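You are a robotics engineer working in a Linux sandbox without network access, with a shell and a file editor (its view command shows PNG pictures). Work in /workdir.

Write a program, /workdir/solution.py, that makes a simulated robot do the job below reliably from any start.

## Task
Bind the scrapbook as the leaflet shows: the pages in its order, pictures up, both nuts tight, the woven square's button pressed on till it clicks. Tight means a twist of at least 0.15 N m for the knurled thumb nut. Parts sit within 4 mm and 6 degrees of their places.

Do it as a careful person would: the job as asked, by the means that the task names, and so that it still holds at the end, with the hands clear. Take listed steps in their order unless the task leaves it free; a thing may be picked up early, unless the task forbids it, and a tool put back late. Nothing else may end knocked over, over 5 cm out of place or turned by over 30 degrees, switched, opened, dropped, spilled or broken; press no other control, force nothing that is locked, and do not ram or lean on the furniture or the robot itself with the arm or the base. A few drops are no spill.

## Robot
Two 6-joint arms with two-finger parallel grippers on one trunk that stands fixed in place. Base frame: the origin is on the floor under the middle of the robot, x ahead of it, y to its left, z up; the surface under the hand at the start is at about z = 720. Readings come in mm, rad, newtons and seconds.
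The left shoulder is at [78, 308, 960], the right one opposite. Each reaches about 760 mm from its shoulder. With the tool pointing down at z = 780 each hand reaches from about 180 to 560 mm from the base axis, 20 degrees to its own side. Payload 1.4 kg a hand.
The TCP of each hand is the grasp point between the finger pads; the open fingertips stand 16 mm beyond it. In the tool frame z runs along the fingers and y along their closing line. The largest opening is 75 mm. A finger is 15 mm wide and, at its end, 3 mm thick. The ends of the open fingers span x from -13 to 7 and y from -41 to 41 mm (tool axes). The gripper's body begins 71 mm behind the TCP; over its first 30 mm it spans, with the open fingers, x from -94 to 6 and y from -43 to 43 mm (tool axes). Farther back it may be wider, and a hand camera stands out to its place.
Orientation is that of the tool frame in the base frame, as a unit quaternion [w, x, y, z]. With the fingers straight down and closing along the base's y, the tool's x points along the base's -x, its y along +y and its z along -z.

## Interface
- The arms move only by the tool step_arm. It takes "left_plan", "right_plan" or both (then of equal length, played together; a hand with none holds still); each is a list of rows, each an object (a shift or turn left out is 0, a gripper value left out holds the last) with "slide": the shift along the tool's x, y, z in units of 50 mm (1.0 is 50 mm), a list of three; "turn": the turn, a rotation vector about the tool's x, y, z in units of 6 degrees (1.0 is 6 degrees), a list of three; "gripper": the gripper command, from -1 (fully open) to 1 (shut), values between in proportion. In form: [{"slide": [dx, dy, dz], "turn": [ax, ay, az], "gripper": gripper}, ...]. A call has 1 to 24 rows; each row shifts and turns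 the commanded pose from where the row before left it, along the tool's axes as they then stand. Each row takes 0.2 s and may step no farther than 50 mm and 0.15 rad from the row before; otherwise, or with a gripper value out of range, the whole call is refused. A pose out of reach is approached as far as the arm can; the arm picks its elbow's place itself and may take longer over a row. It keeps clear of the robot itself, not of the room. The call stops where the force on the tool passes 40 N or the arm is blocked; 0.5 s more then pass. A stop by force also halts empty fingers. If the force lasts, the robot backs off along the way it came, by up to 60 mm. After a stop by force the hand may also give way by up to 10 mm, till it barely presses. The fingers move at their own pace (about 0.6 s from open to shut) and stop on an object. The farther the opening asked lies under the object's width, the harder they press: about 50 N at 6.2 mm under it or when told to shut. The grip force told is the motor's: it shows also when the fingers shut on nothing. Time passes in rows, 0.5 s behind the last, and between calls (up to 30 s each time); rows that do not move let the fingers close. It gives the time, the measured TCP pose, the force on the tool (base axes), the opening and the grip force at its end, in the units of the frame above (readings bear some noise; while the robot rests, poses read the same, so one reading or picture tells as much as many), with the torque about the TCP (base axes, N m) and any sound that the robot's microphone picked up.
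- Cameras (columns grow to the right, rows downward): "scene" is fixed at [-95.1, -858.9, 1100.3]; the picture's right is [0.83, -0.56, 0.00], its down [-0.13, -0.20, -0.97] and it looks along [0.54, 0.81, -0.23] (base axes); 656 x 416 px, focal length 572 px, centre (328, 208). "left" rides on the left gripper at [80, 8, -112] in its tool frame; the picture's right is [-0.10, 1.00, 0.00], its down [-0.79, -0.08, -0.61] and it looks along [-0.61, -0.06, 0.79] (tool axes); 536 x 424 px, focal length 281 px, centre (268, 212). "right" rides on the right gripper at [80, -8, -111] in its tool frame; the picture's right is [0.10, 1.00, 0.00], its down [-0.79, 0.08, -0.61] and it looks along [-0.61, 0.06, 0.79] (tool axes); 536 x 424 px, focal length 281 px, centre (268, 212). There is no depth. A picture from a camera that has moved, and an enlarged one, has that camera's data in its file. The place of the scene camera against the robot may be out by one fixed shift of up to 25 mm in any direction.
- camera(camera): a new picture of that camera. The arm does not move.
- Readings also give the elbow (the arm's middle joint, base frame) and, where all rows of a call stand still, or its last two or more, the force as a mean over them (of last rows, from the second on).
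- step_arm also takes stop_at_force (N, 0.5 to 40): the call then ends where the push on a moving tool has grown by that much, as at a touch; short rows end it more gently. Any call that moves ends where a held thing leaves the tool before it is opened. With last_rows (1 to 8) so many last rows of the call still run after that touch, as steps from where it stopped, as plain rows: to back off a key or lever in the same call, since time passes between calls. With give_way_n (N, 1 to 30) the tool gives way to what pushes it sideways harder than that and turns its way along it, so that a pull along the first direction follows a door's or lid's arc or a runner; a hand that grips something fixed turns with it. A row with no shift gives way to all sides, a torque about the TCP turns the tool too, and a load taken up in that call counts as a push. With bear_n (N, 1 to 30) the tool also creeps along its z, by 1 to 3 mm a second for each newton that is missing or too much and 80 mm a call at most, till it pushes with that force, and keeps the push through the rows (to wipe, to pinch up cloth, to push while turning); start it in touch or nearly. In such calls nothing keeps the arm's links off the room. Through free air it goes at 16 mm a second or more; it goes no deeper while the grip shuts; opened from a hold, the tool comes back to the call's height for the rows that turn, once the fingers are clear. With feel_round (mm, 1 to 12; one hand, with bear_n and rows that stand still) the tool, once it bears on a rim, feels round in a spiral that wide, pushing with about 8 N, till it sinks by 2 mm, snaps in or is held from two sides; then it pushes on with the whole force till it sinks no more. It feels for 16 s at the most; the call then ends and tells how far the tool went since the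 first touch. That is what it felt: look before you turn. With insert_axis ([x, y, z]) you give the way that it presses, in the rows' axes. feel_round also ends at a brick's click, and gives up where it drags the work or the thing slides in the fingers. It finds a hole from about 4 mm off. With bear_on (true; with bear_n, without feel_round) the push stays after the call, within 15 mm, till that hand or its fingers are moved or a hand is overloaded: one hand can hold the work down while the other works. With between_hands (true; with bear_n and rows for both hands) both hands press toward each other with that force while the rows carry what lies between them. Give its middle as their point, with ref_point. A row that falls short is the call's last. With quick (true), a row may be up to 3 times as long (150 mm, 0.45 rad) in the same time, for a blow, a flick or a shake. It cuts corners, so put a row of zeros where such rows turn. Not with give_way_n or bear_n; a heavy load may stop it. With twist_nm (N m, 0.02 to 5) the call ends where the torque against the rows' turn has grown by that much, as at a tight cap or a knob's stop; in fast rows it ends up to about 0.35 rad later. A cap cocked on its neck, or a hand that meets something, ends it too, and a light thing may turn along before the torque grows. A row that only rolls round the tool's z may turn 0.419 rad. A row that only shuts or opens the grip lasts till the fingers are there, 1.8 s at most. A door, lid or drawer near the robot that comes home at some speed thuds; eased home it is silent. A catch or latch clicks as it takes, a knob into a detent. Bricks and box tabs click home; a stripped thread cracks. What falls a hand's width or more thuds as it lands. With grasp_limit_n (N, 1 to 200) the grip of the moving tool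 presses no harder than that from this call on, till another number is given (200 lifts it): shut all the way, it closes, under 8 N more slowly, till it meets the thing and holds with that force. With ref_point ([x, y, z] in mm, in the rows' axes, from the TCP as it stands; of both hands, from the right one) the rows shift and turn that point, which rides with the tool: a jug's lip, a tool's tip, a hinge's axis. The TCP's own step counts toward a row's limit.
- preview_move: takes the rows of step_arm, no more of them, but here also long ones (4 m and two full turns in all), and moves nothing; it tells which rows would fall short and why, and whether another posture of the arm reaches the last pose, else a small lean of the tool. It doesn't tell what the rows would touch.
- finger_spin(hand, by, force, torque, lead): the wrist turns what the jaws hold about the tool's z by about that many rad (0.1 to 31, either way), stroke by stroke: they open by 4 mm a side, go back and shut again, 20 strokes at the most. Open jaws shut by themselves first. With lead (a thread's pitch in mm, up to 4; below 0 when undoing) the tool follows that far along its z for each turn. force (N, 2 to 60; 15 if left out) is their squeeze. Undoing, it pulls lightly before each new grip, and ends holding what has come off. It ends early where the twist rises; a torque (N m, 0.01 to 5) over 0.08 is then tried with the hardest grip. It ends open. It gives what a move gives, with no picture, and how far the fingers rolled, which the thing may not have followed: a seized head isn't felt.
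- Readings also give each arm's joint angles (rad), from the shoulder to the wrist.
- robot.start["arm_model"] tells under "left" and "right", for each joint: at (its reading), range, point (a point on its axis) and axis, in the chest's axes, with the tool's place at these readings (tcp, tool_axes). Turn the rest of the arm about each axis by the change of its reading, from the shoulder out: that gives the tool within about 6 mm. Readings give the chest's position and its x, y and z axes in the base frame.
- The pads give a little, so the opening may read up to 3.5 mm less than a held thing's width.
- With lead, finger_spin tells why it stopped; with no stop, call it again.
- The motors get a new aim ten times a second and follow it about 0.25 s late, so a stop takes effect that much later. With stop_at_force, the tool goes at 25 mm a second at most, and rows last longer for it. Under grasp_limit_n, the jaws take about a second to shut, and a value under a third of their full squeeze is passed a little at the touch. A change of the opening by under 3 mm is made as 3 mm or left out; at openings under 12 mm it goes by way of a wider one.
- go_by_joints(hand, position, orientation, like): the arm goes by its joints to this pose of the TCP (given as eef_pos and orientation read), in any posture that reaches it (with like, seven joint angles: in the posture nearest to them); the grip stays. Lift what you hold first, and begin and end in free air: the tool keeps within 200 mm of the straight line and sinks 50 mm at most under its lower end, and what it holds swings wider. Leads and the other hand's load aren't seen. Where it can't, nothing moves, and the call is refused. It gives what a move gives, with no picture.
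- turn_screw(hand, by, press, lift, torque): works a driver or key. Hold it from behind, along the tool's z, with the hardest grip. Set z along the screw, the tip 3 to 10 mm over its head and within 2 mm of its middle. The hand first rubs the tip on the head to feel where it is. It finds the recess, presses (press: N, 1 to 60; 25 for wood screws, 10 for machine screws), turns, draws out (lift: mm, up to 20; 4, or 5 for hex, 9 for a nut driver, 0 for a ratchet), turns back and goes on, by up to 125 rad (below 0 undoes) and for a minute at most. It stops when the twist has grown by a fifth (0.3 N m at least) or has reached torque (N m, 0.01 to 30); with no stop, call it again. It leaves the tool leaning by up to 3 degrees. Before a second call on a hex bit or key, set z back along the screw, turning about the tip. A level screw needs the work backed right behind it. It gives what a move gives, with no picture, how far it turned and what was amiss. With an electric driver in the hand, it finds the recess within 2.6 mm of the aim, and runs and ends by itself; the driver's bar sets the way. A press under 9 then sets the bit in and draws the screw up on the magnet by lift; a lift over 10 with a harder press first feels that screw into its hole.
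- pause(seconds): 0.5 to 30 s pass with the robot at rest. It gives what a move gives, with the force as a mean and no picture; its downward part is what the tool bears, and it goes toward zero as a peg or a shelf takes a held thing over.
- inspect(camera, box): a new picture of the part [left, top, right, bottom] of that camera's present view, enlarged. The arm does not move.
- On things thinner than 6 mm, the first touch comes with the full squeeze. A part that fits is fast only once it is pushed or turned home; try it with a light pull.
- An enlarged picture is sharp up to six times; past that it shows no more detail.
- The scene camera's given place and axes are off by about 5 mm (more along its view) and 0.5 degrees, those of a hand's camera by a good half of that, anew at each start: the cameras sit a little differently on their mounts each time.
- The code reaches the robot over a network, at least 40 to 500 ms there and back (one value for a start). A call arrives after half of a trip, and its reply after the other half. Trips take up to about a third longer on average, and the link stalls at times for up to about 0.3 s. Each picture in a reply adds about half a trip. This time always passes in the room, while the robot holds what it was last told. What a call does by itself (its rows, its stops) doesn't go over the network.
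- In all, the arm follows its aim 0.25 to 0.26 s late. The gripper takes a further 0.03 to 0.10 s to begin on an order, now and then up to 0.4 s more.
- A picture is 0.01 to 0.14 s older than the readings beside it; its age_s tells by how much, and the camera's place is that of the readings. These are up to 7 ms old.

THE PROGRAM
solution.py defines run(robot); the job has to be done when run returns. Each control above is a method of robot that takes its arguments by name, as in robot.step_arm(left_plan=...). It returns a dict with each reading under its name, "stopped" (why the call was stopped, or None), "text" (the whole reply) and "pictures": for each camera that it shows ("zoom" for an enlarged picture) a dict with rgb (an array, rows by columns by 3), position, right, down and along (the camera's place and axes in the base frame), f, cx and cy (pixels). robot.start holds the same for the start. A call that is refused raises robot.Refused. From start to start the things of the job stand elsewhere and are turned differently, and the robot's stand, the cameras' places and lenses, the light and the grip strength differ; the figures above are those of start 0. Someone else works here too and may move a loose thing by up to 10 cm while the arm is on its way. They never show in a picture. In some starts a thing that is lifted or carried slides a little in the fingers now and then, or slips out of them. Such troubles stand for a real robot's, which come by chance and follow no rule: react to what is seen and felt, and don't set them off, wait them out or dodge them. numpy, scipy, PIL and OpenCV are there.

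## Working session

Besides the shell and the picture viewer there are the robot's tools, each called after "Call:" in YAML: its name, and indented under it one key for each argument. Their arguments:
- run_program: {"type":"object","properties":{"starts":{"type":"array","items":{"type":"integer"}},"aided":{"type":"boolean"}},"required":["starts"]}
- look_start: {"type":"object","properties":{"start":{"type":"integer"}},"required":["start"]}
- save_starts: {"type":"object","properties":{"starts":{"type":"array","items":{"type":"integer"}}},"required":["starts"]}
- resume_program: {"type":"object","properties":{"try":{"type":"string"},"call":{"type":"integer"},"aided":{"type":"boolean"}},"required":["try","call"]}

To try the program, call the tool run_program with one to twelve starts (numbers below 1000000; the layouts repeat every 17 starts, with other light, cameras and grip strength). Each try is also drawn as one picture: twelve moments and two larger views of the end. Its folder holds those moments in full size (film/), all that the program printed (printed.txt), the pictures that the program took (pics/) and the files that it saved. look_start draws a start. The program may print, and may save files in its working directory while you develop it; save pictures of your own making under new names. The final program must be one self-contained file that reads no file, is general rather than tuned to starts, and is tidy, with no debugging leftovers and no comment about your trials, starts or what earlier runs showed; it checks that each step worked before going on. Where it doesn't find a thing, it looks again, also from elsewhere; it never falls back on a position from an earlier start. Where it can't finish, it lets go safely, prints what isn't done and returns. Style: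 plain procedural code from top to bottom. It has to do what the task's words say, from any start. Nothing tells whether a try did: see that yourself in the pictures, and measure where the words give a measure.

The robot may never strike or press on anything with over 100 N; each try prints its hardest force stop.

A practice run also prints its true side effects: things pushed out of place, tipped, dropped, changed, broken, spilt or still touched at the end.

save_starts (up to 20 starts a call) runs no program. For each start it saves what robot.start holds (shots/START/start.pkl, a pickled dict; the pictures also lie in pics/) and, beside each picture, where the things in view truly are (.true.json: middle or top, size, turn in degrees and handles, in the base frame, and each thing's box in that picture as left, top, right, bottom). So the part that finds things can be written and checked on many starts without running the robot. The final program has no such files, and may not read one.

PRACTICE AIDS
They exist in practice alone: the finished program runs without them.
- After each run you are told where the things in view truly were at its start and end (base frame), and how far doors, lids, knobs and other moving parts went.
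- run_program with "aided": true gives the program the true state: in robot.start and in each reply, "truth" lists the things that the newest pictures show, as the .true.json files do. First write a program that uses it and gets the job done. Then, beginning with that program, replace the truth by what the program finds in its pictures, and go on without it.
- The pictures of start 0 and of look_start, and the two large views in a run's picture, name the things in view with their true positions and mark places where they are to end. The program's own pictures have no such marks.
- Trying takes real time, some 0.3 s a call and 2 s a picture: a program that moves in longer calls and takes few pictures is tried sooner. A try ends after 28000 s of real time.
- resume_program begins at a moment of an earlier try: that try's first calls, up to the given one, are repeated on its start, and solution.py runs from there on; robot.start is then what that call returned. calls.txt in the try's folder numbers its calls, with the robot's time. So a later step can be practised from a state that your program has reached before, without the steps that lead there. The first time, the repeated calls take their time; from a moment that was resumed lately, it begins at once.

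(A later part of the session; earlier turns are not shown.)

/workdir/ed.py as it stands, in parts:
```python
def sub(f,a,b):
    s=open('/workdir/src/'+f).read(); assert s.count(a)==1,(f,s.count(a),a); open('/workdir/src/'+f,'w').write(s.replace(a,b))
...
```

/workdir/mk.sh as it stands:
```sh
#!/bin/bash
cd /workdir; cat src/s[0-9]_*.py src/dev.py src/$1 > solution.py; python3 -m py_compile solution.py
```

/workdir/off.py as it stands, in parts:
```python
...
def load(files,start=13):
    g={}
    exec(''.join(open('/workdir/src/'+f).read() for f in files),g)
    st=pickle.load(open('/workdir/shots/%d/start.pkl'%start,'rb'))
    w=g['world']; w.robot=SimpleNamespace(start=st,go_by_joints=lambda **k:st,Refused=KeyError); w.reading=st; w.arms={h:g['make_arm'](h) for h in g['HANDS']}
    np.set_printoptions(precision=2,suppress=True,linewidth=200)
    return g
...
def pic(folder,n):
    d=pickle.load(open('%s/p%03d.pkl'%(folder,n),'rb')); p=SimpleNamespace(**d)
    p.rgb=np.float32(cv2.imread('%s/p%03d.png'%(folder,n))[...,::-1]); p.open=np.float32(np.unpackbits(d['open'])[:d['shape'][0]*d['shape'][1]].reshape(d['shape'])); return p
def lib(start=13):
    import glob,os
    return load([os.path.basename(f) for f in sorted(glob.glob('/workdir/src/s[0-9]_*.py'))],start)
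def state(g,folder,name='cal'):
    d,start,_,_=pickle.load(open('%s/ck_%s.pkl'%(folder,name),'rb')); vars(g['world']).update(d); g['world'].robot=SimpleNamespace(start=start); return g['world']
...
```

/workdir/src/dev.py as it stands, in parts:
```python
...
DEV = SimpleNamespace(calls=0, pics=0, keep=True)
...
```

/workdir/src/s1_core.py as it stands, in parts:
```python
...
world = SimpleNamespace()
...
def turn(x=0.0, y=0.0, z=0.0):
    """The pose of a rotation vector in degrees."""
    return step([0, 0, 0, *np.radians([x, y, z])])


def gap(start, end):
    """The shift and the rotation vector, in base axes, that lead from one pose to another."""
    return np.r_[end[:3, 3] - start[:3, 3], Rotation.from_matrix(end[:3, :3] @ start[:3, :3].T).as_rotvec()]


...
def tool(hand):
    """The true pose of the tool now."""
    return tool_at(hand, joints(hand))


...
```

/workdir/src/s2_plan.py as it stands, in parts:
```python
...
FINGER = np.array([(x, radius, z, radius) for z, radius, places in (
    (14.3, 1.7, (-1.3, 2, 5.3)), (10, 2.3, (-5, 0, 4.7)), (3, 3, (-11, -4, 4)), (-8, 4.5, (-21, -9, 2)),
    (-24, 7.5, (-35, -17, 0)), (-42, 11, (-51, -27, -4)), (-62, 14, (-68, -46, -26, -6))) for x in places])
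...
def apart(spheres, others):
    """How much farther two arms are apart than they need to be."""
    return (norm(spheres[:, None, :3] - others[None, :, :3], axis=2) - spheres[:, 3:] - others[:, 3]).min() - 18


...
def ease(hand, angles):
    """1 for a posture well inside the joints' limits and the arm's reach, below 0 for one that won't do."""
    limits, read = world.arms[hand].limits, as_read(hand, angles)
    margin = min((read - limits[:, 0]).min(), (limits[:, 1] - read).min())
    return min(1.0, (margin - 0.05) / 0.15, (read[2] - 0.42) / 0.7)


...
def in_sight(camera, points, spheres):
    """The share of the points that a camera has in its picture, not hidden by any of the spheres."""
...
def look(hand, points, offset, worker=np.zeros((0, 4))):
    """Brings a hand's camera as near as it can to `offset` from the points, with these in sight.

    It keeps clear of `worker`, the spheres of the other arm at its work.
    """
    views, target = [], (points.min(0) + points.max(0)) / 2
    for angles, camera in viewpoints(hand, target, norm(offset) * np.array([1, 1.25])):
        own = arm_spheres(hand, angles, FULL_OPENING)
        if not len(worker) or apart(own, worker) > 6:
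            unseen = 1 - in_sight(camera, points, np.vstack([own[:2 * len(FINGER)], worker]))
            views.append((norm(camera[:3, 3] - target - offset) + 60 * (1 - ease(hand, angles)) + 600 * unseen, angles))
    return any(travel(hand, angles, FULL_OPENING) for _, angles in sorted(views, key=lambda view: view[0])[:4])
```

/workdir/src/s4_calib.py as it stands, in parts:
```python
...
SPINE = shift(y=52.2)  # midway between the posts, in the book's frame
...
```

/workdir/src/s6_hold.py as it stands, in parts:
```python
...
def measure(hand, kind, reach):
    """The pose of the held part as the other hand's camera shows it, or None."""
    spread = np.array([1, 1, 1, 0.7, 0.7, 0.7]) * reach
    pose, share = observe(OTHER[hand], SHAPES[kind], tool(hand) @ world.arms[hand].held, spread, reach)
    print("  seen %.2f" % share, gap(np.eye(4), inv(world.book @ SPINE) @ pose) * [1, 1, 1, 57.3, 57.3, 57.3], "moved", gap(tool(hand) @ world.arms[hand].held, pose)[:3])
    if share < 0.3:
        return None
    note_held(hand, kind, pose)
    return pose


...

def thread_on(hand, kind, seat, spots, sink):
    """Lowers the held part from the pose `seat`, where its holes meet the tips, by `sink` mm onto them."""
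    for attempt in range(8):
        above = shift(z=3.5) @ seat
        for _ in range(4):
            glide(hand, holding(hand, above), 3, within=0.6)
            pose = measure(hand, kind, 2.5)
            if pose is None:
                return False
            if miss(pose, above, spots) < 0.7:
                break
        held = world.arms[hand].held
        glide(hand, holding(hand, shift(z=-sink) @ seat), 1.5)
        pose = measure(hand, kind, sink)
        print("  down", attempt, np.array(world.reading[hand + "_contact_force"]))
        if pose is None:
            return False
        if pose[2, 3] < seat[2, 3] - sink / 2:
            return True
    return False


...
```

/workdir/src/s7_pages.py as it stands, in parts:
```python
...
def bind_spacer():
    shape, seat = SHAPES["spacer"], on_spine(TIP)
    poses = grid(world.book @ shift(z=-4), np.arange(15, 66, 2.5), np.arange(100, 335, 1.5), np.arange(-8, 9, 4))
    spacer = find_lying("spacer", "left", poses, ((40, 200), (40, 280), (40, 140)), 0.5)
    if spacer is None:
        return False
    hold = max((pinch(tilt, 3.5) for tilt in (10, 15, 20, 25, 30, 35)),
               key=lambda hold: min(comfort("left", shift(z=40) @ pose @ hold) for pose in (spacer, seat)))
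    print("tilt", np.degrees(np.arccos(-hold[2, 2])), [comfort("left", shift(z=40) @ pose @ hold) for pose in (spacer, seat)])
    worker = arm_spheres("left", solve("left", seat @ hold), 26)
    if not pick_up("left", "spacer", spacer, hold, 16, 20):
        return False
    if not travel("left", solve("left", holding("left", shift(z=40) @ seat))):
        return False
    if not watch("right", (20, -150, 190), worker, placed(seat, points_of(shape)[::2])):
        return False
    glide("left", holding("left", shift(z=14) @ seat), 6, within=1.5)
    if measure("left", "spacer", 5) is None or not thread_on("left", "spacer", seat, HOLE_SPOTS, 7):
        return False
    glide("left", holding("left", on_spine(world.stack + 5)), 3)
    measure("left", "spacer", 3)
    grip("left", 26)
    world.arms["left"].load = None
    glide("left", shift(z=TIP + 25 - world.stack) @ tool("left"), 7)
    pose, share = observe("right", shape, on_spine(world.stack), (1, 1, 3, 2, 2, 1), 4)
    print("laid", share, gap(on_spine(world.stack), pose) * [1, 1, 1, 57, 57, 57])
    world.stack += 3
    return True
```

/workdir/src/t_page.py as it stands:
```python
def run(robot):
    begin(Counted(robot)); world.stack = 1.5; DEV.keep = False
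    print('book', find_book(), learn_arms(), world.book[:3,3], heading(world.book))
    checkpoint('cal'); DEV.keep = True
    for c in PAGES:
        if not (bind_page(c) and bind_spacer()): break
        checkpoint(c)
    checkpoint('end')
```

```bash
cd /workdir && ls runs/ && cat runs/020_start16/printed.txt | cut -c1-220 && nproc && free -g
```

```text
002_start13
003_start0
004_start13
005_start4
006_start4
007_start4
009_start13
010_start13
010_start30
010_start4
010_start7
011_start13
012_start13
013_start13
014_start0
014_start12
014_start3
015_start0
016_start0
016_start1
016_start12
016_start8
017_start0
017_start12
018_start0
018_start16
019_start0
019_start16
020_start16
book True True [511.12 -80.55 738.  ] 0.13077367973185094
checkpoint cal call 67 pic 37 t 119
red score 0.97 share 0.81 [  73.84 -225.84    0.49]
grip 3.6 [-0.62 -0.14  7.63  0.05  1.34 -0.14] [ 0.02  1.2   0.53  1.38  1.42 -1.56]
lifted 3.6 [-2.4, 0.2, -1.6] [-0.24 -0.54  8.5 ]
lifted 3.6 [-4.8, 0.5, -2.0] [-3.19  0.39 20.36]
lifted 3.6 [2.7, -0.9, -0.4] [-3.79 -1.3  37.1 ]
watch left eye [-50. 145. 246.] share 0.86 [-0.55 -2.32  2.09  0.   -0.14 -0.15]
width 3.6
  seen 0.91 [  1.28  -7.62  56.52 -26.35   0.37   0.08] moved [ 1.96 -7.41  0.79]
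  seen 0.93 [ -2.27   0.36  39.76 -26.5    0.56  -0.05] moved [-0.94  1.06 -0.42]
  seen 0.92 [ -0.26   0.34  42.81 -26.62  -0.03   0.18] moved [-0.09  0.75  0.21]
  seen 0.88 [ -2.66   0.68  32.7  -26.39   0.85   0.11] moved [-0.51  0.94  0.32]
  down 0 [-1.  -0.3  0.2]
laid 0.9006211180124224 [-1.22  1.45 -1.43 -0.33 -0.29  0.33]
spacer score 1.00 share 0.84 [ 39.32 262.51  -3.55   0.02  -0.08  -0.09]
tilt 35.0 [1.0, 1.0]
  near 0.84 [ 3.65  1.51 -0.3  -0.03 -0.05  0.27]
  grip 15.1 16.8 [-0.43  0.8  -0.55]
watch right eye [ -46. -230.  219.] share 0.59 [-0.57  1.3   0.65  0.27  0.05  0.34]
  seen 0.53 [-1.62  2.63 52.8  -0.38  2.03 -0.87] moved [-1.22  1.97  1.04]
  seen 0.50 [-0.35 -0.04 41.84  0.03 -0.1   0.36] moved [-0.16  0.32 -0.36]
  seen 0.47 [-0.18  0.09 37.55  1.37 -2.08  1.27] moved [-0.4  -0.54  2.11]
  down 0 [ 0.  -0.2  1.3]
  seen 0.51 [-1.53 -1.37 40.83 -0.48 -0.19 -0.37] moved [-1.03 -1.54 -0.55]
  seen 0.49 [ 0.08 -1.23 42.05 -0.04  1.59 -1.03] moved [-0.27 -0.32 -1.26]
  seen 0.53 [ 1.81  1.78 43.53  0.12  0.47  0.31] moved [1.44 1.35 0.34]
  seen 0.51 [-1.35  0.8  39.17 -0.13  0.03  0.05] moved [-0.34 -0.02 -0.16]
  seen 0.36 [ 0.23  0.76 33.88  4.73  0.2  -0.02] moved [-0.75  0.69  0.14]
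  down 1 [-2.7  1.8  0.9]
  seen 0.39 [-1.39  2.28  9.93 -0.53 -1.8   1.44] moved [-0.55  0.72 -0.11]
laid 0.4 [-0.06  0.3   0.76 -0.47  0.01  0.06]
checkpoint red call 180 pic 62 t 266
orange score 0.62 share 0.77 [ -94.36 -225.35   -1.51]
grip 3.6 [ 1.07  0.53  0.32 -0.05  0.02 -0.13] [-0.05  0.44  1.86  0.86  1.26 -1.63]
lifted 3.6 [-0.3, -0.3, -0.8] [-0.61  0.03 14.09]
lifted 3.6 [-1.0, -1.0, -1.9] [ 1.44  0.41 29.68]
watch left eye [-47. 145. 249.] share 0.68 [-2.41 -1.82  0.96 -0.05  0.1  -0.28]
width 3.6
  seen 0.92 [ -2.38  -2.51  53.75 -26.36   0.61   3.2 ] moved [-3.33 -1.79 -0.99]
  seen 0.91 [ -4.21   0.42  39.79 -26.69   0.78   0.22] moved [ 0.32  0.38 -0.52]
  seen 0.93 [ -0.74   1.26  42.58 -26.15  -0.06   0.22] moved [-0.93  0.99  0.52]
  seen 0.90 [  0.53   0.34  43.26 -26.48  -0.03   0.03] moved [0.58 0.01 0.49]
  seen 0.84 [ -1.49   0.41  34.04 -26.17  -0.23   0.08] moved [-0.3   0.16  0.57]
  down 0 [-0.1  0.7  1.9]
laid 0.8975155279503105 [-0.21  0.52  0.11 -0.07 -0.21  1.11]
spacer score 1.00 share 0.57 [ 38.99 130.22  -4.39  -0.     0.    -0.16]
tilt 35.0 [1.0, 1.0]
  near 0.81 [ 4.22  0.7   0.17 -0.01 -0.08  0.37]
  grip 15.1 16.4 [-0.19 -0.08 -1.3 ]
watch right eye [ -48. -228.  218.] share 0.55 [-0.7   1.12  0.76  0.07 -0.02  0.3 ]
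  seen 0.47 [-0.97  2.06 55.64  0.22 -0.33 -0.08] moved [-1.36  1.33  2.1 ]
  seen 0.46 [-1.09 -0.28 42.22  0.15  0.23 -0.04] moved [ 0.05 -0.05 -0.54]
  seen 0.44 [ 0.87 -1.82 43.88 -0.12 -0.32 -0.06] moved [-0.27 -0.5  -0.47]
  seen 0.44 [-1.81  0.3  40.44 -0.2  -0.27 -0.11] moved [-0.98 -1.15  0.38]
  seen 0.45 [-0.45 -0.62 42.17  0.11  0.13 -0.2 ] moved [-0.69 -0.89 -0.19]
  seen 0.46 [  1.3    0.99  37.39 -10.87  -0.2   -0.18] moved [ 0.72  2.95 -2.55]
  down 0 [-2.8  0.2  4.4]
  seen 0.47 [ 2.04  0.74 42.15 -1.1   0.1  -0.42] moved [ 2.06 -0.31  0.09]
out of reach ['row 1 (row 1: the arm would meet the other arm; short by 3.0 mm and 0.0 rad)']
  seen 0.50 [ 2.34  0.71 43.11 -1.21  0.16 -0.25] moved [-0.36 -0.15 -0.12]
out of reach ['row 1 (row 1: the arm would meet the other arm; short by 8.0 mm and 0.035 rad)']
  seen 0.49 [ 2.35  0.44 43.34 -1.24  0.11 -0.33] moved [-0.21 -0.25 -0.08]
out of reach ['row 1 (row 1: the arm would meet the other arm; short by 8.0 mm and 0.035 rad)']
  seen 0.49 [ 2.42  0.11 43.55 -1.23  0.07 -0.47] moved [ 0.18 -0.22  0.21]
out of reach ['row 1 (row 1: the arm would meet the other arm; short by 7.0 mm and 0.035 rad)']
  seen 0.50 [ 2.36 -0.14 43.69 -1.42  0.22 -0.14] moved [-0.07 -0.16  0.14]
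  down 1 [-1.5  2.  -0.4]
out of reach ['row 1 (row 1: the arm would meet the other arm; short by 9.0 mm and 0.035 rad)']
  seen 0.50 [ 2.38 -0.25 43.73 -1.31  0.19 -0.15] moved [ 0.03 -0.11  0.04]
out of reach ['row 1 (row 1: the arm would meet the other arm; short by 7.0 mm and 0.035 rad)']
  seen 0.52 [ 2.35 -0.43 43.82 -1.38  0.17 -0.23] moved [-0.03 -0.07 -0.01]
out of reach ['row 1 (row 1: the arm would meet the other arm; short by 7.0 mm and 0.035 rad)']
  seen 0.50 [ 2.46 -0.47 43.79 -1.45  0.2  -0.19] moved [ 0.11 -0.04 -0.03]
out of reach ['row 1 (row 1: the arm would meet the other arm; short by 7.0 mm and 0.035 rad)']
  seen 0.52 [ 2.47 -0.36 43.84 -1.32  0.17 -0.25] moved [ 0.1  -0.29 -0.05]
out of reach ['row 2 (row 2: the arm would meet the other arm; short by 6.0 mm and 0.017 rad)']
  seen 0.54 [ 1.01  1.78 40.15 -0.68 -0.16  0.09] moved [ 0.15 -1.07  0.57]
  down 2 [ 1.2 -1.1  0.7]
out of reach ['row 1 (row 1: the arm would meet the other arm; short by 7.0 mm and 0.035 rad)']
  seen 0.56 [ 0.89  2.14 39.9  -0.66 -0.11  0.19] moved [-0.41  0.04 -0.12]
out of reach ['row 1 (row 1: the arm would meet the other arm; short by 7.0 mm and 0.035 rad)']
  seen 0.54 [ 0.97  2.38 39.66 -0.58 -0.06  0.25] moved [-0.02  0.04 -0.24]
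out of reach ['row 1 (row 1: the arm would meet the other arm; short by 6.0 mm and 0.035 rad)']
  seen 0.54 [ 0.93  2.73 39.47 -0.44  0.03  0.38] moved [-0.04  0.44 -0.2 ]
out of reach ['row 1 (row 1: the arm would meet the other arm; short by 7.0 mm and 0.035 rad)']
  seen 0.55 [ 1.    2.92 39.42 -0.37  0.03  0.35] moved [ 0.07  0.1  -0.05]
out of reach ['row 1 (row 1: the arm would meet the other arm; short by 9.0 mm and 0.017 rad)']
  seen 0.55 [ 0.91  1.89 40.01 -0.46 -0.28 -0.13] moved [ 0.01 -0.93  0.59]
  down 3 [ 0.3 -0.6  0.5]
out of reach ['row 1 (row 1: the arm would meet the other arm; short by 6.0 mm and 0.035 rad)']
  seen 0.53 [ 0.95  1.74 40.07 -0.68 -0.27 -0.07] moved [ 0.05 -0.05  0.06]
out of reach ['row 1 (row 1: the arm would meet the other arm; short by 7.0 mm and 0.035 rad)']
  seen 0.53 [ 0.93  1.94 39.88 -0.67 -0.23  0.07] moved [-0.13  0.1  -0.19]
out of reach ['row 1 (row 1: the arm would meet the other arm; short by 6.0 mm and 0.035 rad)']
  seen 0.54 [ 0.98  1.73 39.93 -0.62 -0.19  0.02] moved [ 0.15 -0.11  0.15]
out of reach ['row 1 (row 1: the arm would meet the other arm; short by 6.0 mm and 0.035 rad)']
  seen 0.53 [ 0.87  1.99 39.85 -0.7  -0.18  0.01] moved [-0.11  0.16 -0.09]
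out of reach ['row 1 (row 1: the arm would meet the other arm; short by 9.0 mm and 0.017 rad)']
  seen 0.52 [ 0.83  1.69 39.95 -0.49 -0.35 -0.25] moved [ 0.07 -0.2   0.1 ]
  down 4 [-0.5  0.  -0.1]
out of reach ['row 1 (row 1: the arm would meet the other arm; short by 6.0 mm and 0.035 rad)']
  seen 0.52 [ 0.86  1.73 39.88 -0.57 -0.3  -0.21] moved [ 0.02  0.04 -0.07]
out of reach ['row 1 (row 1: the arm would meet the other arm; short by 7.0 mm and 0.035 rad)']
  seen 0.54 [ 0.81  1.94 39.71 -0.58 -0.26 -0.19] moved [-0.15  0.1  -0.17]
out of reach ['row 1 (row 1: the arm would meet the other arm; short by 6.0 mm and 0.035 rad)']
  seen 0.54 [ 0.87  1.9  39.68 -0.46 -0.27 -0.15] moved [ 0.06 -0.03 -0.03]
out of reach ['row 1 (row 1: the arm would meet the other arm; short by 7.0 mm and 0.035 rad)']
  seen 0.53 [ 0.9   1.83 39.79 -0.4  -0.27 -0.15] moved [ 0.13 -0.07  0.11]
out of reach ['row 2 (row 2: the arm would meet the other arm; short by 6.0 mm and 0.017 rad)']
  seen 0.57 [ 0.97  1.45 39.48 -0.37 -0.07  0.5 ] moved [0.72 0.79 0.29]
  down 5 [-3.8  3.5  0.5]
out of reach ['row 1 (row 1: the arm would meet the other arm; short by 10.0 mm and 0.035 rad)']
  seen 0.54 [ 1.    1.53 39.41 -0.47 -0.06  0.52] moved [ 0.03  0.18 -0.07]
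out of reach ['row 1 (row 1: the arm would meet the other arm; short by 7.0 mm and 0.052 rad)']
  seen 0.52 [ 1.02  1.59 39.31 -0.43 -0.07  0.49] moved [ 0.02  0.05 -0.1 ]
out of reach ['row 1 (row 1: the arm would meet the other arm; short by 6.0 mm and 0.052 rad)']
  seen 0.54 [ 1.06  1.67 39.16 -0.51 -0.05  0.54] moved [ 0.04  0.08 -0.16]
out of reach ['row 1 (row 1: the arm would meet the other arm; short by 6.0 mm and 0.052 rad)']
  seen 0.53 [ 0.99  1.7  39.35 -0.52 -0.1   0.44] moved [-0.06  0.03  0.29]
out of reach ['row 1 (row 1: the arm would meet the other arm; short by 8.0 mm and 0.017 rad)']
  seen 0.51 [ 1.01  1.03 39.72 -0.66 -0.16  0.41] moved [ 0.02 -0.57  0.38]
  down 6 [-3.1  3.   0.6]
out of reach ['row 1 (row 1: the arm would meet the other arm; short by 6.0 mm and 0.052 rad)']
  seen 0.54 [ 0.98  1.24 39.54 -0.5  -0.07  0.48] moved [-0.04  0.2  -0.18]
out of reach ['row 1 (row 1: the arm would meet the other arm; short by 7.0 mm and 0.052 rad)']
  seen 0.53 [ 1.03  1.3  39.46 -0.47 -0.08  0.47] moved [ 0.06  0.06 -0.09]
out of reach ['row 1 (row 1: the arm would meet the other arm; short by 7.0 mm and 0.052 rad)']
  seen 0.55 [ 1.04  1.49 39.3  -0.53 -0.12  0.54] moved [ 0.    0.19 -0.06]
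out of reach ['row 1 (row 1: the arm would meet the other arm; short by 6.0 mm and 0.052 rad)']
  seen 0.56 [ 1.04  1.43 39.29 -0.54 -0.14  0.47] moved [ 0.   -0.06 -0.01]
out of reach ['row 2 (row 2: the arm would meet the other arm; short by 6.0 mm and 0.017 rad)']
  seen 0.54 [ 1.58  1.4  39.1  -0.1  -0.54  0.7 ] moved [-0.02  0.17  0.48]
  down 7 [-2.4  2.8  1.7]
checkpoint end call 386 pic 119 t 457
2
               total        used        free      shared  buff/cache   available
Mem:               3           0           3           0           0           3
Swap:              0           0           0
```

View /workdir/start0/pics/000_scene.png

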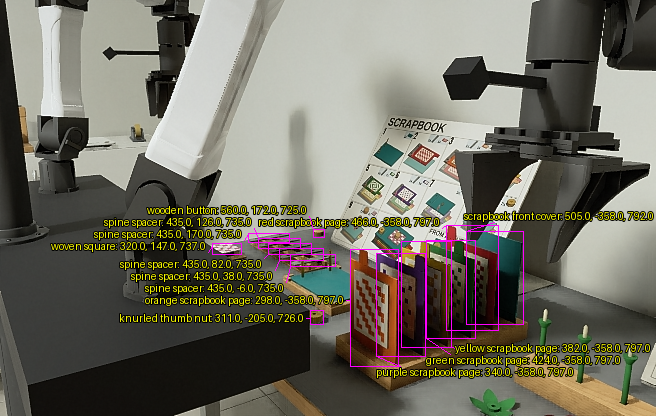

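```bash
cd /workdir && cat > an16.py <<'E'
from off import *
g=lib(16); f='runs/020_start16'; w=state(g,f,'end')
import glob
for n in list(range(44,62,2))+list(range(72,92,1)):
    try: p=pic(f,n)
    except Exception as e: continue
    w.reading=p.reading
    S={h:g['arm_spheres'](h,g['motor_angles'](h),g['width'](h)) for h in g['HANDS']}
    a,b=S['left'],S['right']
    D=np.linalg.norm(a[:,None,:3]-b[None,:,:3],axis=2)-a[:,3:]-b[:,3]
    i,j=np.unravel_index(D.argmin(),D.shape)
    print(n,p.hand,'%.1f'%D.min(),i,j,len(a),a[i],b[j])
E
python3 an16.py; python3 - <<'E'
import pickle
s=pickle.load(open('/workdir/shots/16/start.pkl','rb'))
print(s.keys()); print(s['arm_model']['left'])
E
```

```text
44 left 106.3 24 0 73 [535.28 -12.09 872.53   1.7 ] [500.04 -99.5  816.31   1.7 ]
46 left 111.6 24 9 73 [535.12 -12.53 872.26   1.7 ] [ 516.81 -128.74  866.39    4.5 ]
48 left 86.9 63 21 73 [500.69 -36.96 994.32  34.  ] [ 505.44 -149.08  919.39   14.  ]
50 left 251.2 53 0 73 [494.99 150.14 852.87  18.  ] [ 496.71 -120.72  848.6     1.7 ]
52 right 53.5 63 44 73 [ 478.77  -52.53 1001.63   34.  ] [ 448.33 -153.4  1007.47   18.  ]
54 right 51.7 63 40 73 [472.03 -57.88 965.01  34.  ] [ 475.34 -154.8   987.93   14.  ]
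56 right 58.4 63 40 73 [479.05 -51.17 964.62  34.  ] [ 474.74 -154.9   987.84   14.  ]
58 right 56.7 63 40 73 [476.34 -52.07 966.98  34.  ] [ 474.28 -154.61  987.83   14.  ]
60 right 57.9 63 40 73 [473.8  -53.35 957.09  34.  ] [ 474.18 -154.61  987.93   14.  ]
72 left 110.0 24 9 73 [539.   -13.03 876.02   1.7 ] [ 518.37 -127.31  871.06    4.5 ]
73 left 84.1 63 21 73 [500.59 -37.02 995.99  34.  ] [ 506.59 -147.53  923.94   14.  ]
74 left 84.1 63 21 73 [500.59 -37.02 995.99  34.  ] [ 506.59 -147.53  923.94   14.  ]
75 left 120.0 53 1 73 [495.54  20.54 852.72  18.  ] [ 495.63 -119.11  853.26    1.7 ]
76 left 120.0 53 1 73 [495.54  20.54 852.72  18.  ] [ 495.63 -119.11  853.26    1.7 ]
77 right 51.3 63 44 73 [ 477.51  -53.46 1000.83   34.  ] [ 447.1  -152.05 1006.48   18.  ]
78 right 51.3 63 44 73 [ 477.51  -53.46 1000.83   34.  ] [ 447.1  -152.05 1006.48   18.  ]
79 right 52.6 63 40 73 [477.85 -53.63 978.15  34.  ] [ 474.12 -153.74  987.04   14.  ]
80 right 52.1 63 40 73 [479.08 -55.98 965.49  34.  ] [ 473.94 -153.64  986.97   14.  ]
81 right 52.2 63 40 73 [480.13 -55.43 967.64  34.  ] [ 473.74 -153.54  986.97   14.  ]
82 right 55.2 63 40 73 [480.12 -52.88 964.01  34.  ] [ 473.84 -153.24  987.16   14.  ]
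83 right 53.9 63 40 73 [483.37 -54.07 965.92  34.  ] [ 473.74 -153.24  987.16   14.  ]
84 right 54.1 63 40 73 [483.61 -54.22 963.75  34.  ] [ 473.74 -153.14  987.16   14.  ]
85 right 21.3 63 40 73 [484.02 -89.71 960.37  34.  ] [ 473.6  -152.82  987.07   14.  ]
86 right 21.1 63 40 73 [485.12 -89.61 961.5   34.  ] [ 473.28 -152.69  987.07   14.  ]
87 right 21.3 63 40 73 [485.32 -89.24 961.95  34.  ] [ 473.28 -152.69  987.07   14.  ]
88 right 21.5 63 40 73 [485.21 -89.35 961.94  34.  ] [ 472.98 -153.    986.98   14.  ]
89 right 21.3 63 40 73 [485.21 -89.45 961.93  34.  ] [ 472.98 -152.9   986.97   14.  ]
90 right 21.3 63 40 73 [485.21 -89.45 961.93  34.  ] [ 472.98 -152.9   986.97   14.  ]
91 right 21.2 63 40 73 [485.2  -89.56 962.03  34.  ] [ 472.98 -152.89  987.07   14.  ]
dict_keys(['stopped', 'text', 'time', 'left_eef_pos', 'left_orientation', 'left_contact_force', 'left_torque', 'left_grip_width', 'left_gripper_force', 'left_joint angles', 'left_elbow', 'right_eef_pos', 'right_orientation', 'right_contact_force', 'right_torque', 'right_grip_width', 'right_gripper_force', 'right_joint angles', 'right_elbow', 'chest position', 'chest axes', 'pictures', 'arm_model'])
{'at': [-0.45937, 0.09338, 0.0, 1.77064, 1.27479, 1.58598, -0.45466], 'range': [[-2.58309, 3.01942], [-1.53589, 2.05949], [0.0, 0.0], [0.03491, 3.05433], [-1.53589, 1.53589], [0.03491, 3.10669], [-2.05949, 2.05949]], 'point': [[60.0, 300.0, -40.9], [77.9, 308.8, 0.0], [77.9, 308.8, 0.0], [100.0, 319.8, 262.9], [325.8, 431.4, 249.5], [361.3, 449.1, 175.6], [325.8, 432.1, 140.2]], 'axis': [[0.0, 0.0, -1.0], [-0.4434, 0.8963, 0.0], [0.0, 0.0, 0.0], [-0.4434, 0.8963, 0.0], [-0.4434, 0.8963, 0.0], [0.8963, 0.4434, 0.0028], [0.0042, -0.0149, 0.9999]], 'slides': [False, False, False, False, False, False, False], 'tcp':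 [281.2, 433.8, 9.4], 'tool_axes': [[-1.0, -0.0047, 0.0041], [-0.0047, 0.9999, 0.0149], [-0.0042, 0.0149, -0.9999]]}
```

```bash
cd /workdir && python3 - <<'E'
import json,glob
for f in sorted(glob.glob('shots/0/pics/*.true.json'))[:3]:
    t=json.load(open(f))
    for x in (t if isinstance(t,list) else t.get('things',t)):
        print({k:v for k,v in x.items() if k!='box'})
    print()
E
ls runs/020_start16 | grep -v '^[pf][0-9]'; ls runs/020_start16/film
```

```text
{'name': 'red scrapbook page', 'centre': [466.0, -358.0, 797.0], 'size': [143.0, 90.0, 5.0], 'yaw': 180.0, 'tilt': 91, 'foot_top_z': [726.0, 869.0]}
{'name': 'spine spacer', 'centre': [435.0, 170.0, 735.0], 'size': [16.0, 90.0, 3.0], 'yaw': -91.0, 'tilt': 0, 'foot_top_z': [734.0, 737.0]}
{'name': 'orange scrapbook page', 'centre': [298.0, -358.0, 797.0], 'size': [143.0, 90.0, 5.0], 'yaw': 180.0, 'tilt': 91, 'foot_top_z': [726.0, 869.0]}
{'name': 'spine spacer', 'centre': [435.0, 126.0, 735.0], 'size': [16.0, 90.0, 3.0], 'yaw': -90.0, 'tilt': 0, 'foot_top_z': [734.0, 737.0]}
{'name': 'yellow scrapbook page', 'centre': [382.0, -358.0, 797.0], 'size': [143.0, 90.0, 5.0], 'yaw': 180.0, 'tilt': 91, 'foot_top_z': [726.0, 869.0]}
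{'name': 'spine spacer', 'centre': [435.0, 82.0, 735.0], 'size': [16.0, 90.0, 3.0], 'yaw': -89.0, 'tilt': 0, 'foot_top_z': [734.0, 737.0]}
{'name': 'green scrapbook page', 'centre': [424.0, -358.0, 797.0], 'size': [143.0, 90.0, 5.0], 'yaw': -180.0, 'tilt': 91, 'foot_top_z': [726.0, 869.0]}
{'name': 'spine spacer', 'centre': [435.0, 38.0, 735.0], 'size': [16.0, 90.0, 3.0], 'yaw': -91.0, 'tilt': 0, 'foot_top_z': [734.0, 737.0]}
{'name': 'purple scrapbook page', 'centre': [340.0, -358.0, 797.0], 'size': [143.0, 90.0, 5.0], 'yaw': -180.0, 'tilt': 91, 'foot_top_z': [726.0, 869.0]}
{'name': 'spine spacer', 'centre': [435.0, -6.0, 735.0], 'size': [16.0, 90.0, 3.0], 'yaw': -90.0, 'tilt': 0, 'foot_top_z': [734.0, 737.0]}
{'name': 'scrapbook front cover', 'centre': [505.0, -358.0, 792.0], 'size': [133.0, 96.0, 13.0], 'yaw': 180.0, 'tilt': 90, 'foot_top_z': [726.0, 859.0]}
{'name': 'woven square', 'centre': [320.0, 147.0, 737.0], 'size': [54.0, 54.0, 3.0], 'yaw': -86.0, 'tilt': 0, 'foot_top_z': [736.0, 739.0]}
{'name': 'wooden button', 'centre': [560.0, 172.0, 725.0], 'size': [24.0, 24.0, 11.0], 'yaw': -17.0, 'tilt': 0, 'foot_top_z': [720.0, 731.0]}
{'name': 'knurled thumb nut', 'centre': [311.0, -205.0, 726.0], 'size': [25.0, 25.0, 12.0], 'yaw': 41.0, 'tilt': 0, 'foot_top_z': [720.0, 732.0]}
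{'name': 'yellow bead', 'centre': [280.0, -563.0, 727.0], 'size': [15.0, 15.0, 14.0], 'yaw': 0.0, 'tilt': 0, 'foot_top_z': [720.0, 733.0]}
{'name': 'yellow bead', 'centre': [280.0, -613.0, 727.0], 'size': [15.0, 15.0, 14.0], 'yaw': 0.0, 'tilt': 0, 'foot_top_z': [720.0, 733.0]}

{'name': 'red scrapbook page', 'centre': [466.0, -358.0, 797.0], 'size': [143.0, 90.0, 5.0], 'yaw': 180.0, 'tilt': 91, 'foot_top_z': [726.0, 869.0]}
{'name': 'spine spacer', 'centre': [435.0, 170.0, 735.0], 'size': [16.0, 90.0, 3.0], 'yaw': -91.0, 'tilt': 0, 'foot_top_z': [734.0, 737.0]}
{'name': 'orange scrapbook page', 'centre': [298.0, -358.0, 797.0], 'size': [143.0, 90.0, 5.0], 'yaw': 180.0, 'tilt': 91, 'foot_top_z': [726.0, 869.0]}
{'name': 'spine spacer', 'centre': [435.0, 126.0, 735.0], 'size': [16.0, 90.0, 3.0], 'yaw': -90.0, 'tilt': 0, 'foot_top_z': [734.0, 737.0]}
{'name': 'yellow scrapbook page', 'centre': [382.0, -358.0, 797.0], 'size': [143.0, 90.0, 5.0], 'yaw': 180.0, 'tilt': 91, 'foot_top_z': [726.0, 869.0]}
{'name': 'spine spacer', 'centre': [435.0, 82.0, 735.0], 'size': [16.0, 90.0, 3.0], 'yaw': -89.0, 'tilt': 0, 'foot_top_z': [734.0, 737.0]}
{'name': 'green scrapbook page', 'centre': [424.0, -358.0, 797.0], 'size': [143.0, 90.0, 5.0], 'yaw': -180.0, 'tilt': 91, 'foot_top_z': [726.0, 869.0]}
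{'name': 'spine spacer', 'centre': [435.0, 38.0, 735.0], 'size': [16.0, 90.0, 3.0], 'yaw': -91.0, 'tilt': 0, 'foot_top_z': [734.0, 737.0]}
{'name': 'purple scrapbook page', 'centre': [340.0, -358.0, 797.0], 'size': [143.0, 90.0, 5.0], 'yaw': -180.0, 'tilt': 91, 'foot_top_z': [726.0, 869.0]}
{'name': 'spine spacer', 'centre': [435.0, -6.0, 735.0], 'size': [16.0, 90.0, 3.0], 'yaw': -90.0, 'tilt': 0, 'foot_top_z': [734.0, 737.0]}
{'name': 'scrapbook front cover', 'centre': [505.0, -358.0, 792.0], 'size': [133.0, 96.0, 13.0], 'yaw': 180.0, 'tilt': 90, 'foot_top_z': [726.0, 859.0]}
{'name': 'woven square', 'centre': [320.0, 147.0, 737.0], 'size': [54.0, 54.0, 3.0], 'yaw': -86.0, 'tilt': 0, 'foot_top_z': [736.0, 739.0]}
{'name': 'wooden button', 'centre': [560.0, 172.0, 725.0], 'size': [24.0, 24.0, 11.0], 'yaw': -17.0, 'tilt': 0, 'foot_top_z': [720.0, 731.0]}
{'name': 'knurled thumb nut', 'centre': [311.0, -205.0, 726.0], 'size': [25.0, 25.0, 12.0], 'yaw': 41.0, 'tilt': 0, 'foot_top_z': [720.0, 732.0]}
{'name': 'yellow bead', 'centre': [280.0, -563.0, 727.0], 'size': [15.0, 15.0, 14.0], 'yaw': 0.0, 'tilt': 0, 'foot_top_z': [720.0, 733.0]}
{'name': 'yellow bead', 'centre': [280.0, -613.0, 727.0], 'size': [15.0, 15.0, 14.0], 'yaw': 0.0, 'tilt': 0, 'foot_top_z': [720.0, 733.0]}

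{'name': 'red scrapbook page', 'centre': [466.0, -358.0, 797.0], 'size': [143.0, 90.0, 5.0], 'yaw': 180.0, 'tilt': 91, 'foot_top_z': [726.0, 869.0]}
{'name': 'spine spacer', 'centre': [435.0, 170.0, 735.0], 'size': [16.0, 90.0, 3.0], 'yaw': -91.0, 'tilt': 0, 'foot_top_z': [734.0, 737.0]}
{'name': 'orange scrapbook page', 'centre': [298.0, -358.0, 797.0], 'size': [143.0, 90.0, 5.0], 'yaw': 180.0, 'tilt': 91, 'foot_top_z': [726.0, 869.0]}
{'name': 'spine spacer', 'centre': [435.0, 126.0, 735.0], 'size': [16.0, 90.0, 3.0], 'yaw': -90.0, 'tilt': 0, 'foot_top_z': [734.0, 737.0]}
{'name': 'yellow scrapbook page', 'centre': [382.0, -358.0, 797.0], 'size': [143.0, 90.0, 5.0], 'yaw': 180.0, 'tilt': 91, 'foot_top_z': [726.0, 869.0]}
{'name': 'spine spacer', 'centre': [435.0, 82.0, 735.0], 'size': [16.0, 90.0, 3.0], 'yaw': -89.0, 'tilt': 0, 'foot_top_z': [734.0, 737.0]}
{'name': 'green scrapbook page', 'centre': [424.0, -358.0, 797.0], 'size': [143.0, 90.0, 5.0], 'yaw': -180.0, 'tilt': 91, 'foot_top_z': [726.0, 869.0]}
{'name': 'spine spacer', 'centre': [435.0, 38.0, 735.0], 'size': [16.0, 90.0, 3.0], 'yaw': -91.0, 'tilt': 0, 'foot_top_z': [734.0, 737.0]}
{'name': 'purple scrapbook page', 'centre': [340.0, -358.0, 797.0], 'size': [143.0, 90.0, 5.0], 'yaw': -180.0, 'tilt': 91, 'foot_top_z': [726.0, 869.0]}
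{'name': 'spine spacer', 'centre': [435.0, -6.0, 735.0], 'size': [16.0, 90.0, 3.0], 'yaw': -90.0, 'tilt': 0, 'foot_top_z': [734.0, 737.0]}
{'name': 'scrapbook front cover', 'centre': [505.0, -358.0, 792.0], 'size': [133.0, 96.0, 13.0], 'yaw': 180.0, 'tilt': 90, 'foot_top_z': [726.0, 859.0]}
{'name': 'woven square', 'centre': [320.0, 147.0, 737.0], 'size': [54.0, 54.0, 3.0], 'yaw': -86.0, 'tilt': 0, 'foot_top_z': [736.0, 739.0]}
{'name': 'wooden button', 'centre': [560.0, 172.0, 725.0], 'size': [24.0, 24.0, 11.0], 'yaw': -17.0, 'tilt': 0, 'foot_top_z': [720.0, 731.0]}
{'name': 'knurled thumb nut', 'centre': [311.0, -205.0, 726.0], 'size': [25.0, 25.0, 12.0], 'yaw': 41.0, 'tilt': 0, 'foot_top_z': [720.0, 732.0]}
{'name': 'yellow bead', 'centre': [280.0, -563.0, 727.0], 'size': [15.0, 15.0, 14.0], 'yaw': 0.0, 'tilt': 0, 'foot_top_z': [720.0, 733.0]}
{'name': 'yellow bead', 'centre': [280.0, -613.0, 727.0], 'size': [15.0, 15.0, 14.0], 'yaw': 0.0, 'tilt': 0, 'foot_top_z': [720.0, 733.0]}

calls.txt
ck_cal.pkl
ck_end.pkl
ck_red.pkl
film
film.png
log.pkl
pics
printed.txt
solution.py
00_0s.png
01_21s.png
02_56s.png
03_81s.png
04_113s.png
05_146s.png
06_188s.png
07_223s.png
08_278s.png
09_324s.png
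10_403s.png
11_457s.png
```

```bash
cd /workdir && python3 - <<'E'
from ed import *
sub('s2_plan.py','''        if not len(worker) or apart(own, worker) > 6:
            unseen = 1 - in_sight(camera, points, np.vstack([own[:2 * len(FINGER)], worker]))
            views.append((norm(camera[:3, 3] - target - offset) + 60 * (1 - ease(hand, angles)) + 600 * unseen, angles))
''','''        free = apart(own, worker) if len(worker) else np.inf
        if free > 20:
            unseen = 1 - in_sight(camera, points, np.vstack([own[:2 * len(FINGER)], worker]))
            cost = norm(camera[:3, 3] - target - offset) + 60 * (1 - ease(hand, angles)) + 600 * unseen
            views.append((cost + 3 * max(0, 55 - free), angles))
''')
sub('s6_hold.py','''def thread_on(hand, kind, seat, spots, sink):
    """Lowers the held part from the pose `seat`, where its holes meet the tips, by `sink` mm onto them."""
    for attempt in range(8):
''','''def thread_on(hand, kind, seat, spots, sink, roll=0.0):
    """Lowers the held part from the pose `seat`, where its holes meet the tips, by `sink` mm onto them.

    A part that has rolled in the fingers may stay so by `roll` degrees.
    """
    upright = seat
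    for attempt in range(8):
        rolled = np.degrees(gap(np.eye(4), inv(upright) @ tool(hand) @ world.arms[hand].held)[3])
        seat = upright @ turn(x=np.clip(rolled, -roll, roll))
''')
sub('s7_pages.py','HOLE_SPOTS, 7):','HOLE_SPOTS, 7, 10):')
sub('s6_hold.py','''    print("  seen %.2f" % share, gap(np.eye(4), inv(world.book @ SPINE) @ pose) * [1, 1, 1, 57.3, 57.3, 57.3], "moved", gap(tool(hand) @ world.arms[hand].held, pose)[:3])
''','''    note("  seen %.2f" % share, gap(np.eye(4), inv(world.book @ SPINE) @ pose) * [1, 1, 1, 57.3, 57.3, 57.3], "moved", gap(tool(hand) @ world.arms[hand].held, pose)[:3])
''')
import re
for f in ('s1_core.py','s2_plan.py','s5_parts.py','s6_hold.py','s7_pages.py'):
    s=open('src/'+f).read(); s=re.sub(r'\bprint\(','note(',s); open('src/'+f,'w').write(s)
open('src/dev.py','a').write('''def note(*a):
    with open('notes.txt', 'a') as f: print('%4.0f p%03d' % (world.reading['time'], DEV.pics), *a, file=f)
''')
E
./mk.sh t_page.py; grep -n "note(" src/s*.py | wc -l
```

```text
16
```

Call:
run_program:
  starts: [0,16,1,3]

```text
start 0: the program ran to its end; ended at 559 s after 373 calls; force stops 0; side effects: sb spacer2 is still touched; picture: runs/021_start0/film.png
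truly, at the start (base frame, mm): red scrapbook page middle [466.0, -358.0, 797.0], turned 180.0 degrees; spine spacer middle [435.0, 170.0, 735.0], turned -91.0 degrees; orange scrapbook page middle [298.0, -358.0, 797.0], turned 180.0 degrees; spine spacer middle [435.0, 126.0, 735.0], turned -90.0 degrees; yellow scrapbook page middle [382.0, -358.0, 797.0], turned 180.0 degrees; spine spacer middle [435.0, 82.0, 735.0], turned -89.0 degrees; green scrapbook page middle [424.0, -358.0, 797.0], turned -180.0 degrees; spine spacer middle [435.0, 38.0, 735.0], turned -91.0 degrees; purple scrapbook page middle [340.0, -358.0, 797.0], turned -180.0 degrees; spine spacer middle [435.0, -6.0, 735.0], turned -90.0 degrees; scrapbook front cover middle [505.0, -358.0, 792.0], turned 180.0 degrees; woven square middle [320.0, 147.0, 737.0], turned -86.0 degrees; wooden button middle [560.0, 172.0, 725.0], turned -17.0 degrees; knurled thumb nut middle [311.0, -205.0, 726.0], turned 41.0 degrees; yellow bead middle [280.0, -563.0, 727.0], turned 0.0 degrees; yellow bead middle [280.0, -613.0, 727.0], turned 0.0 degrees
truly, at the end (base frame, mm): red scrapbook page middle [397.0, -141.0, 742.0], turned -89.0 degrees; spine spacer middle [435.0, 170.0, 735.0], turned -91.0 degrees; orange scrapbook page middle [298.0, -358.0, 797.0], turned 180.0 degrees; spine spacer middle [435.0, 126.0, 735.0], turned -90.0 degrees; yellow scrapbook page middle [382.0, -358.0, 797.0], turned 180.0 degrees; spine spacer middle [394.0, -83.0, 778.0], turned -88.0 degrees; green scrapbook page middle [424.0, -358.0, 797.0], turned -180.0 degrees; spine spacer middle [435.0, 38.0, 735.0], turned -91.0 degrees; purple scrapbook page middle [340.0, -358.0, 797.0], turned -180.0 degrees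; spine spacer middle [435.0, -6.0, 735.0], turned -90.0 degrees; scrapbook front cover middle [505.0, -358.0, 792.0], turned 180.0 degrees; woven square middle [320.0, 147.0, 737.0], turned -86.0 degrees; wooden button middle [560.0, 172.0, 725.0], turned -17.0 degrees; knurled thumb nut middle [311.0, -205.0, 726.0], turned 41.0 degrees; scrapbook back cover middle [395.0, -133.0, 756.0], turned -90.0 degrees; scrapbook leaflet middle [645.0, -98.0, 853.0], turned -92.0 degrees
book True True [ 386.92 -140.14  738.  ] -0.7288419072632057
checkpoint cal call 66 pic 37 t 148
checkpoint end call 373 pic 103 t 558

start 16: the program ran to its end; ended at 164 s after 87 calls; force stops 0; side effects: sb page0 is still touched; picture: runs/021_start16/film.png
truly, at the start (base frame, mm): red scrapbook page middle [566.0, -308.0, 797.0], turned 180.0 degrees; spine spacer middle [535.0, 220.0, 735.0], turned -91.0 degrees; orange scrapbook page middle [398.0, -308.0, 797.0], turned 180.0 degrees; spine spacer middle [535.0, 176.0, 735.0], turned -90.0 degrees; yellow scrapbook page middle [482.0, -308.0, 797.0], turned 180.0 degrees; spine spacer middle [535.0, 132.0, 735.0], turned -89.0 degrees; green scrapbook page middle [524.0, -308.0, 797.0], turned -180.0 degrees; spine spacer middle [535.0, 88.0, 735.0], turned -91.0 degrees; purple scrapbook page middle [440.0, -308.0, 797.0], turned -180.0 degrees; spine spacer middle [535.0, 44.0, 735.0], turned -90.0 degrees; scrapbook front cover middle [605.0, -308.0, 792.0], turned 180.0 degrees; woven square middle [421.0, 204.0, 737.0], turned -85.0 degrees; wooden button middle [374.0, 70.0, 725.0], turned -138.0 degrees; knurled thumb nut middle [572.0, -48.0, 726.0], turned 68.0 degrees; yellow bead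 middle [380.0, -563.0, 727.0], turned 0.0 degrees; yellow bead middle [380.0, -613.0, 727.0], turned 0.0 degrees
truly, at the end (base frame, mm): red scrapbook page middle [565.0, -308.0, 799.0], turned -175.0 degrees; spine spacer middle [535.0, 220.0, 735.0], turned -91.0 degrees; orange scrapbook page middle [398.0, -308.0, 797.0], turned 180.0 degrees; spine spacer middle [535.0, 176.0, 735.0], turned -90.0 degrees; yellow scrapbook page middle [482.0, -308.0, 797.0], turned 180.0 degrees; spine spacer middle [535.0, 132.0, 735.0], turned -89.0 degrees; green scrapbook page middle [523.0, -308.0, 797.0], turned -180.0 degrees; spine spacer middle [535.0, 88.0, 735.0], turned -91.0 degrees; purple scrapbook page middle [440.0, -308.0, 797.0], turned -180.0 degrees; spine spacer middle [535.0, 44.0, 735.0], turned -90.0 degrees; scrapbook front cover middle [605.0, -308.0, 792.0], turned 180.0 degrees; woven square middle [421.0, 204.0, 737.0], turned -85.0 degrees; wooden button middle [374.0, 70.0, 725.0], turned -138.0 degrees; knurled thumb nut middle [384.0, -134.0, 726.0], turned -119.0 degrees; knurled thumb nut middle [572.0, -48.0, 726.0], turned 68.0 degrees; rose calyx middle [455.0, -455.0, 725.0], turned -90.0 degrees
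book True True [510.73 -78.82 738.  ] 0.2180065960884144
checkpoint cal call 68 pic 37 t 122
checkpoint end call 87 pic 39 t 164

start 1: the program ran to its end; ended at 633 s after 533 calls; force stops 0; side effects: sb spacer2 is still touched; picture: runs/021_start1/film.png
truly, at the start (base frame, mm): red scrapbook page middle [416.0, -308.0, 797.0], turned 180.0 degrees; spine spacer middle [385.0, 220.0, 735.0], turned -91.0 degrees; spine spacer middle [385.0, 176.0, 735.0], turned -90.0 degrees; yellow scrapbook page middle [332.0, -308.0, 797.0], turned -180.0 degrees; spine spacer middle [385.0, 132.0, 735.0], turned -89.0 degrees; green scrapbook page middle [374.0, -308.0, 797.0], turned -180.0 degrees; spine spacer middle [378.0, 81.0, 735.0], turned -92.0 degrees; purple scrapbook page middle [290.0, -308.0, 797.0], turned -180.0 degrees; spine spacer middle [385.0, 44.0, 735.0], turned -90.0 degrees; scrapbook front cover middle [455.0, -308.0, 792.0], turned -180.0 degrees; woven square middle [270.0, 197.0, 737.0], turned -86.0 degrees; wooden button middle [465.0, 230.0, 725.0], turned -165.0 degrees; knurled thumb nut middle [259.0, 16.0, 726.0], turned -52.0 degrees; knurled thumb nut middle [558.0, 247.0, 726.0], turned 136.0 degrees; scrapbook back cover middle [345.0, -83.0, 756.0], turned -90.0 degrees; scrapbook leaflet middle [593.0, -84.0, 853.0], turned -89.0 degrees
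truly, at the end (base frame, mm): red scrapbook page middle [345.0, -91.0, 742.0], turned -90.0 degrees; spine spacer middle [385.0, 220.0, 735.0], turned -91.0 degrees; orange scrapbook page middle [347.0, -91.0, 747.0], turned -89.0 degrees; spine spacer middle [344.0, -31.0, 743.0], turned -89.0 degrees; spine spacer middle [342.0, -36.0, 779.0], turned -88.0 degrees; green scrapbook page middle [374.0, -308.0, 797.0], turned -180.0 degrees; spine spacer middle [378.0, 81.0, 735.0], turned -92.0 degrees; spine spacer middle [385.0, 44.0, 735.0], turned -90.0 degrees; scrapbook front cover middle [455.0, -308.0, 792.0], turned -180.0 degrees; woven square middle [270.0, 197.0, 737.0], turned -86.0 degrees; wooden button middle [465.0, 230.0, 725.0], turned -165.0 degrees; knurled thumb nut middle [259.0, 16.0, 726.0], turned -52.0 degrees; knurled thumb nut middle [558.0, 247.0, 726.0], turned 136.0 degrees; scrapbook back cover middle [345.0, -83.0, 756.0], turned -90.0 degrees; scrapbook leaflet middle [593.0, -84.0, 853.0], turned -89.0 degrees; large petal cup middle [305.0, -543.0, 733.0], turned -90.0 degrees
book True True [344.66 -77.91 738.  ] 0.41300520887664216
checkpoint cal call 70 pic 37 t 130
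checkpoint red call 216 pic 69 t 319
checkpoint end call 533 pic 125 t 633

start 3: the program ran to its end; ended at 596 s after 421 calls; force stops 0; side effects: sb page2 is still touched; picture: runs/021_start3/film.png
truly, at the start (base frame, mm): red scrapbook page middle [466.0, -158.0, 797.0], turned 180.0 degrees; spine spacer middle [435.0, 370.0, 735.0], turned -91.0 degrees; orange scrapbook page middle [298.0, -158.0, 797.0], turned 180.0 degrees; spine spacer middle [435.0, 326.0, 735.0], turned -90.0 degrees; yellow scrapbook page middle [382.0, -158.0, 797.0], turned 180.0 degrees; spine spacer middle [435.0, 282.0, 735.0], turned -89.0 degrees; green scrapbook page middle [424.0, -158.0, 797.0], turned -180.0 degrees; spine spacer middle [435.0, 238.0, 735.0], turned -91.0 degrees; purple scrapbook page middle [340.0, -158.0, 797.0], turned -180.0 degrees; spine spacer middle [435.0, 194.0, 735.0], turned -90.0 degrees; scrapbook front cover middle [505.0, -158.0, 792.0], turned 180.0 degrees; woven square middle [320.0, 347.0, 737.0], turned -86.0 degrees; wooden button middle [284.0, 265.0, 725.0], turned 137.0 degrees; knurled thumb nut middle [506.0, 179.0, 726.0], turned -129.0 degrees; knurled thumb nut middle [285.0, 16.0, 726.0], turned 92.0 degrees; long stem middle [440.0, -448.0, 791.0], turned -90.0 degrees
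truly, at the end (base frame, mm): red scrapbook page middle [396.0, 59.0, 742.0], turned -90.0 degrees; spine spacer middle [435.0, 370.0, 735.0], turned -91.0 degrees; orange scrapbook page middle [395.0, 58.0, 747.0], turned -90.0 degrees; spine spacer middle [395.0, 118.0, 743.0], turned -90.0 degrees; yellow scrapbook page middle [398.0, 70.0, 805.0], turned -90.0 degrees; spine spacer middle [435.0, 282.0, 735.0], turned -89.0 degrees; green scrapbook page middle [424.0, -158.0, 797.0], turned -180.0 degrees; spine spacer middle [435.0, 238.0, 735.0], turned -91.0 degrees; purple scrapbook page middle [340.0, -158.0, 797.0], turned -180.0 degrees; spine spacer middle [395.0, 120.0, 747.0], turned -90.0 degrees; scrapbook front cover middle [505.0, -158.0, 792.0], turned 180.0 degrees; woven square middle [320.0, 347.0, 737.0], turned -86.0 degrees; wooden button middle [284.0, 265.0, 725.0], turned 137.0 degrees; knurled thumb nut middle [506.0, 179.0, 726.0], turned -129.0 degrees; knurled thumb nut middle [285.0, 16.0, 726.0], turned 92.0 degrees; scrapbook back cover middle [395.0, 67.0, 756.0], turned -90.0 degrees
book True True [397.47  76.59 738.  ] 1.5893678846951051
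checkpoint cal call 72 pic 37 t 152
checkpoint red call 182 pic 62 t 299
checkpoint orange call 294 pic 89 t 462
checkpoint end call 421 pic 121 t 596
```

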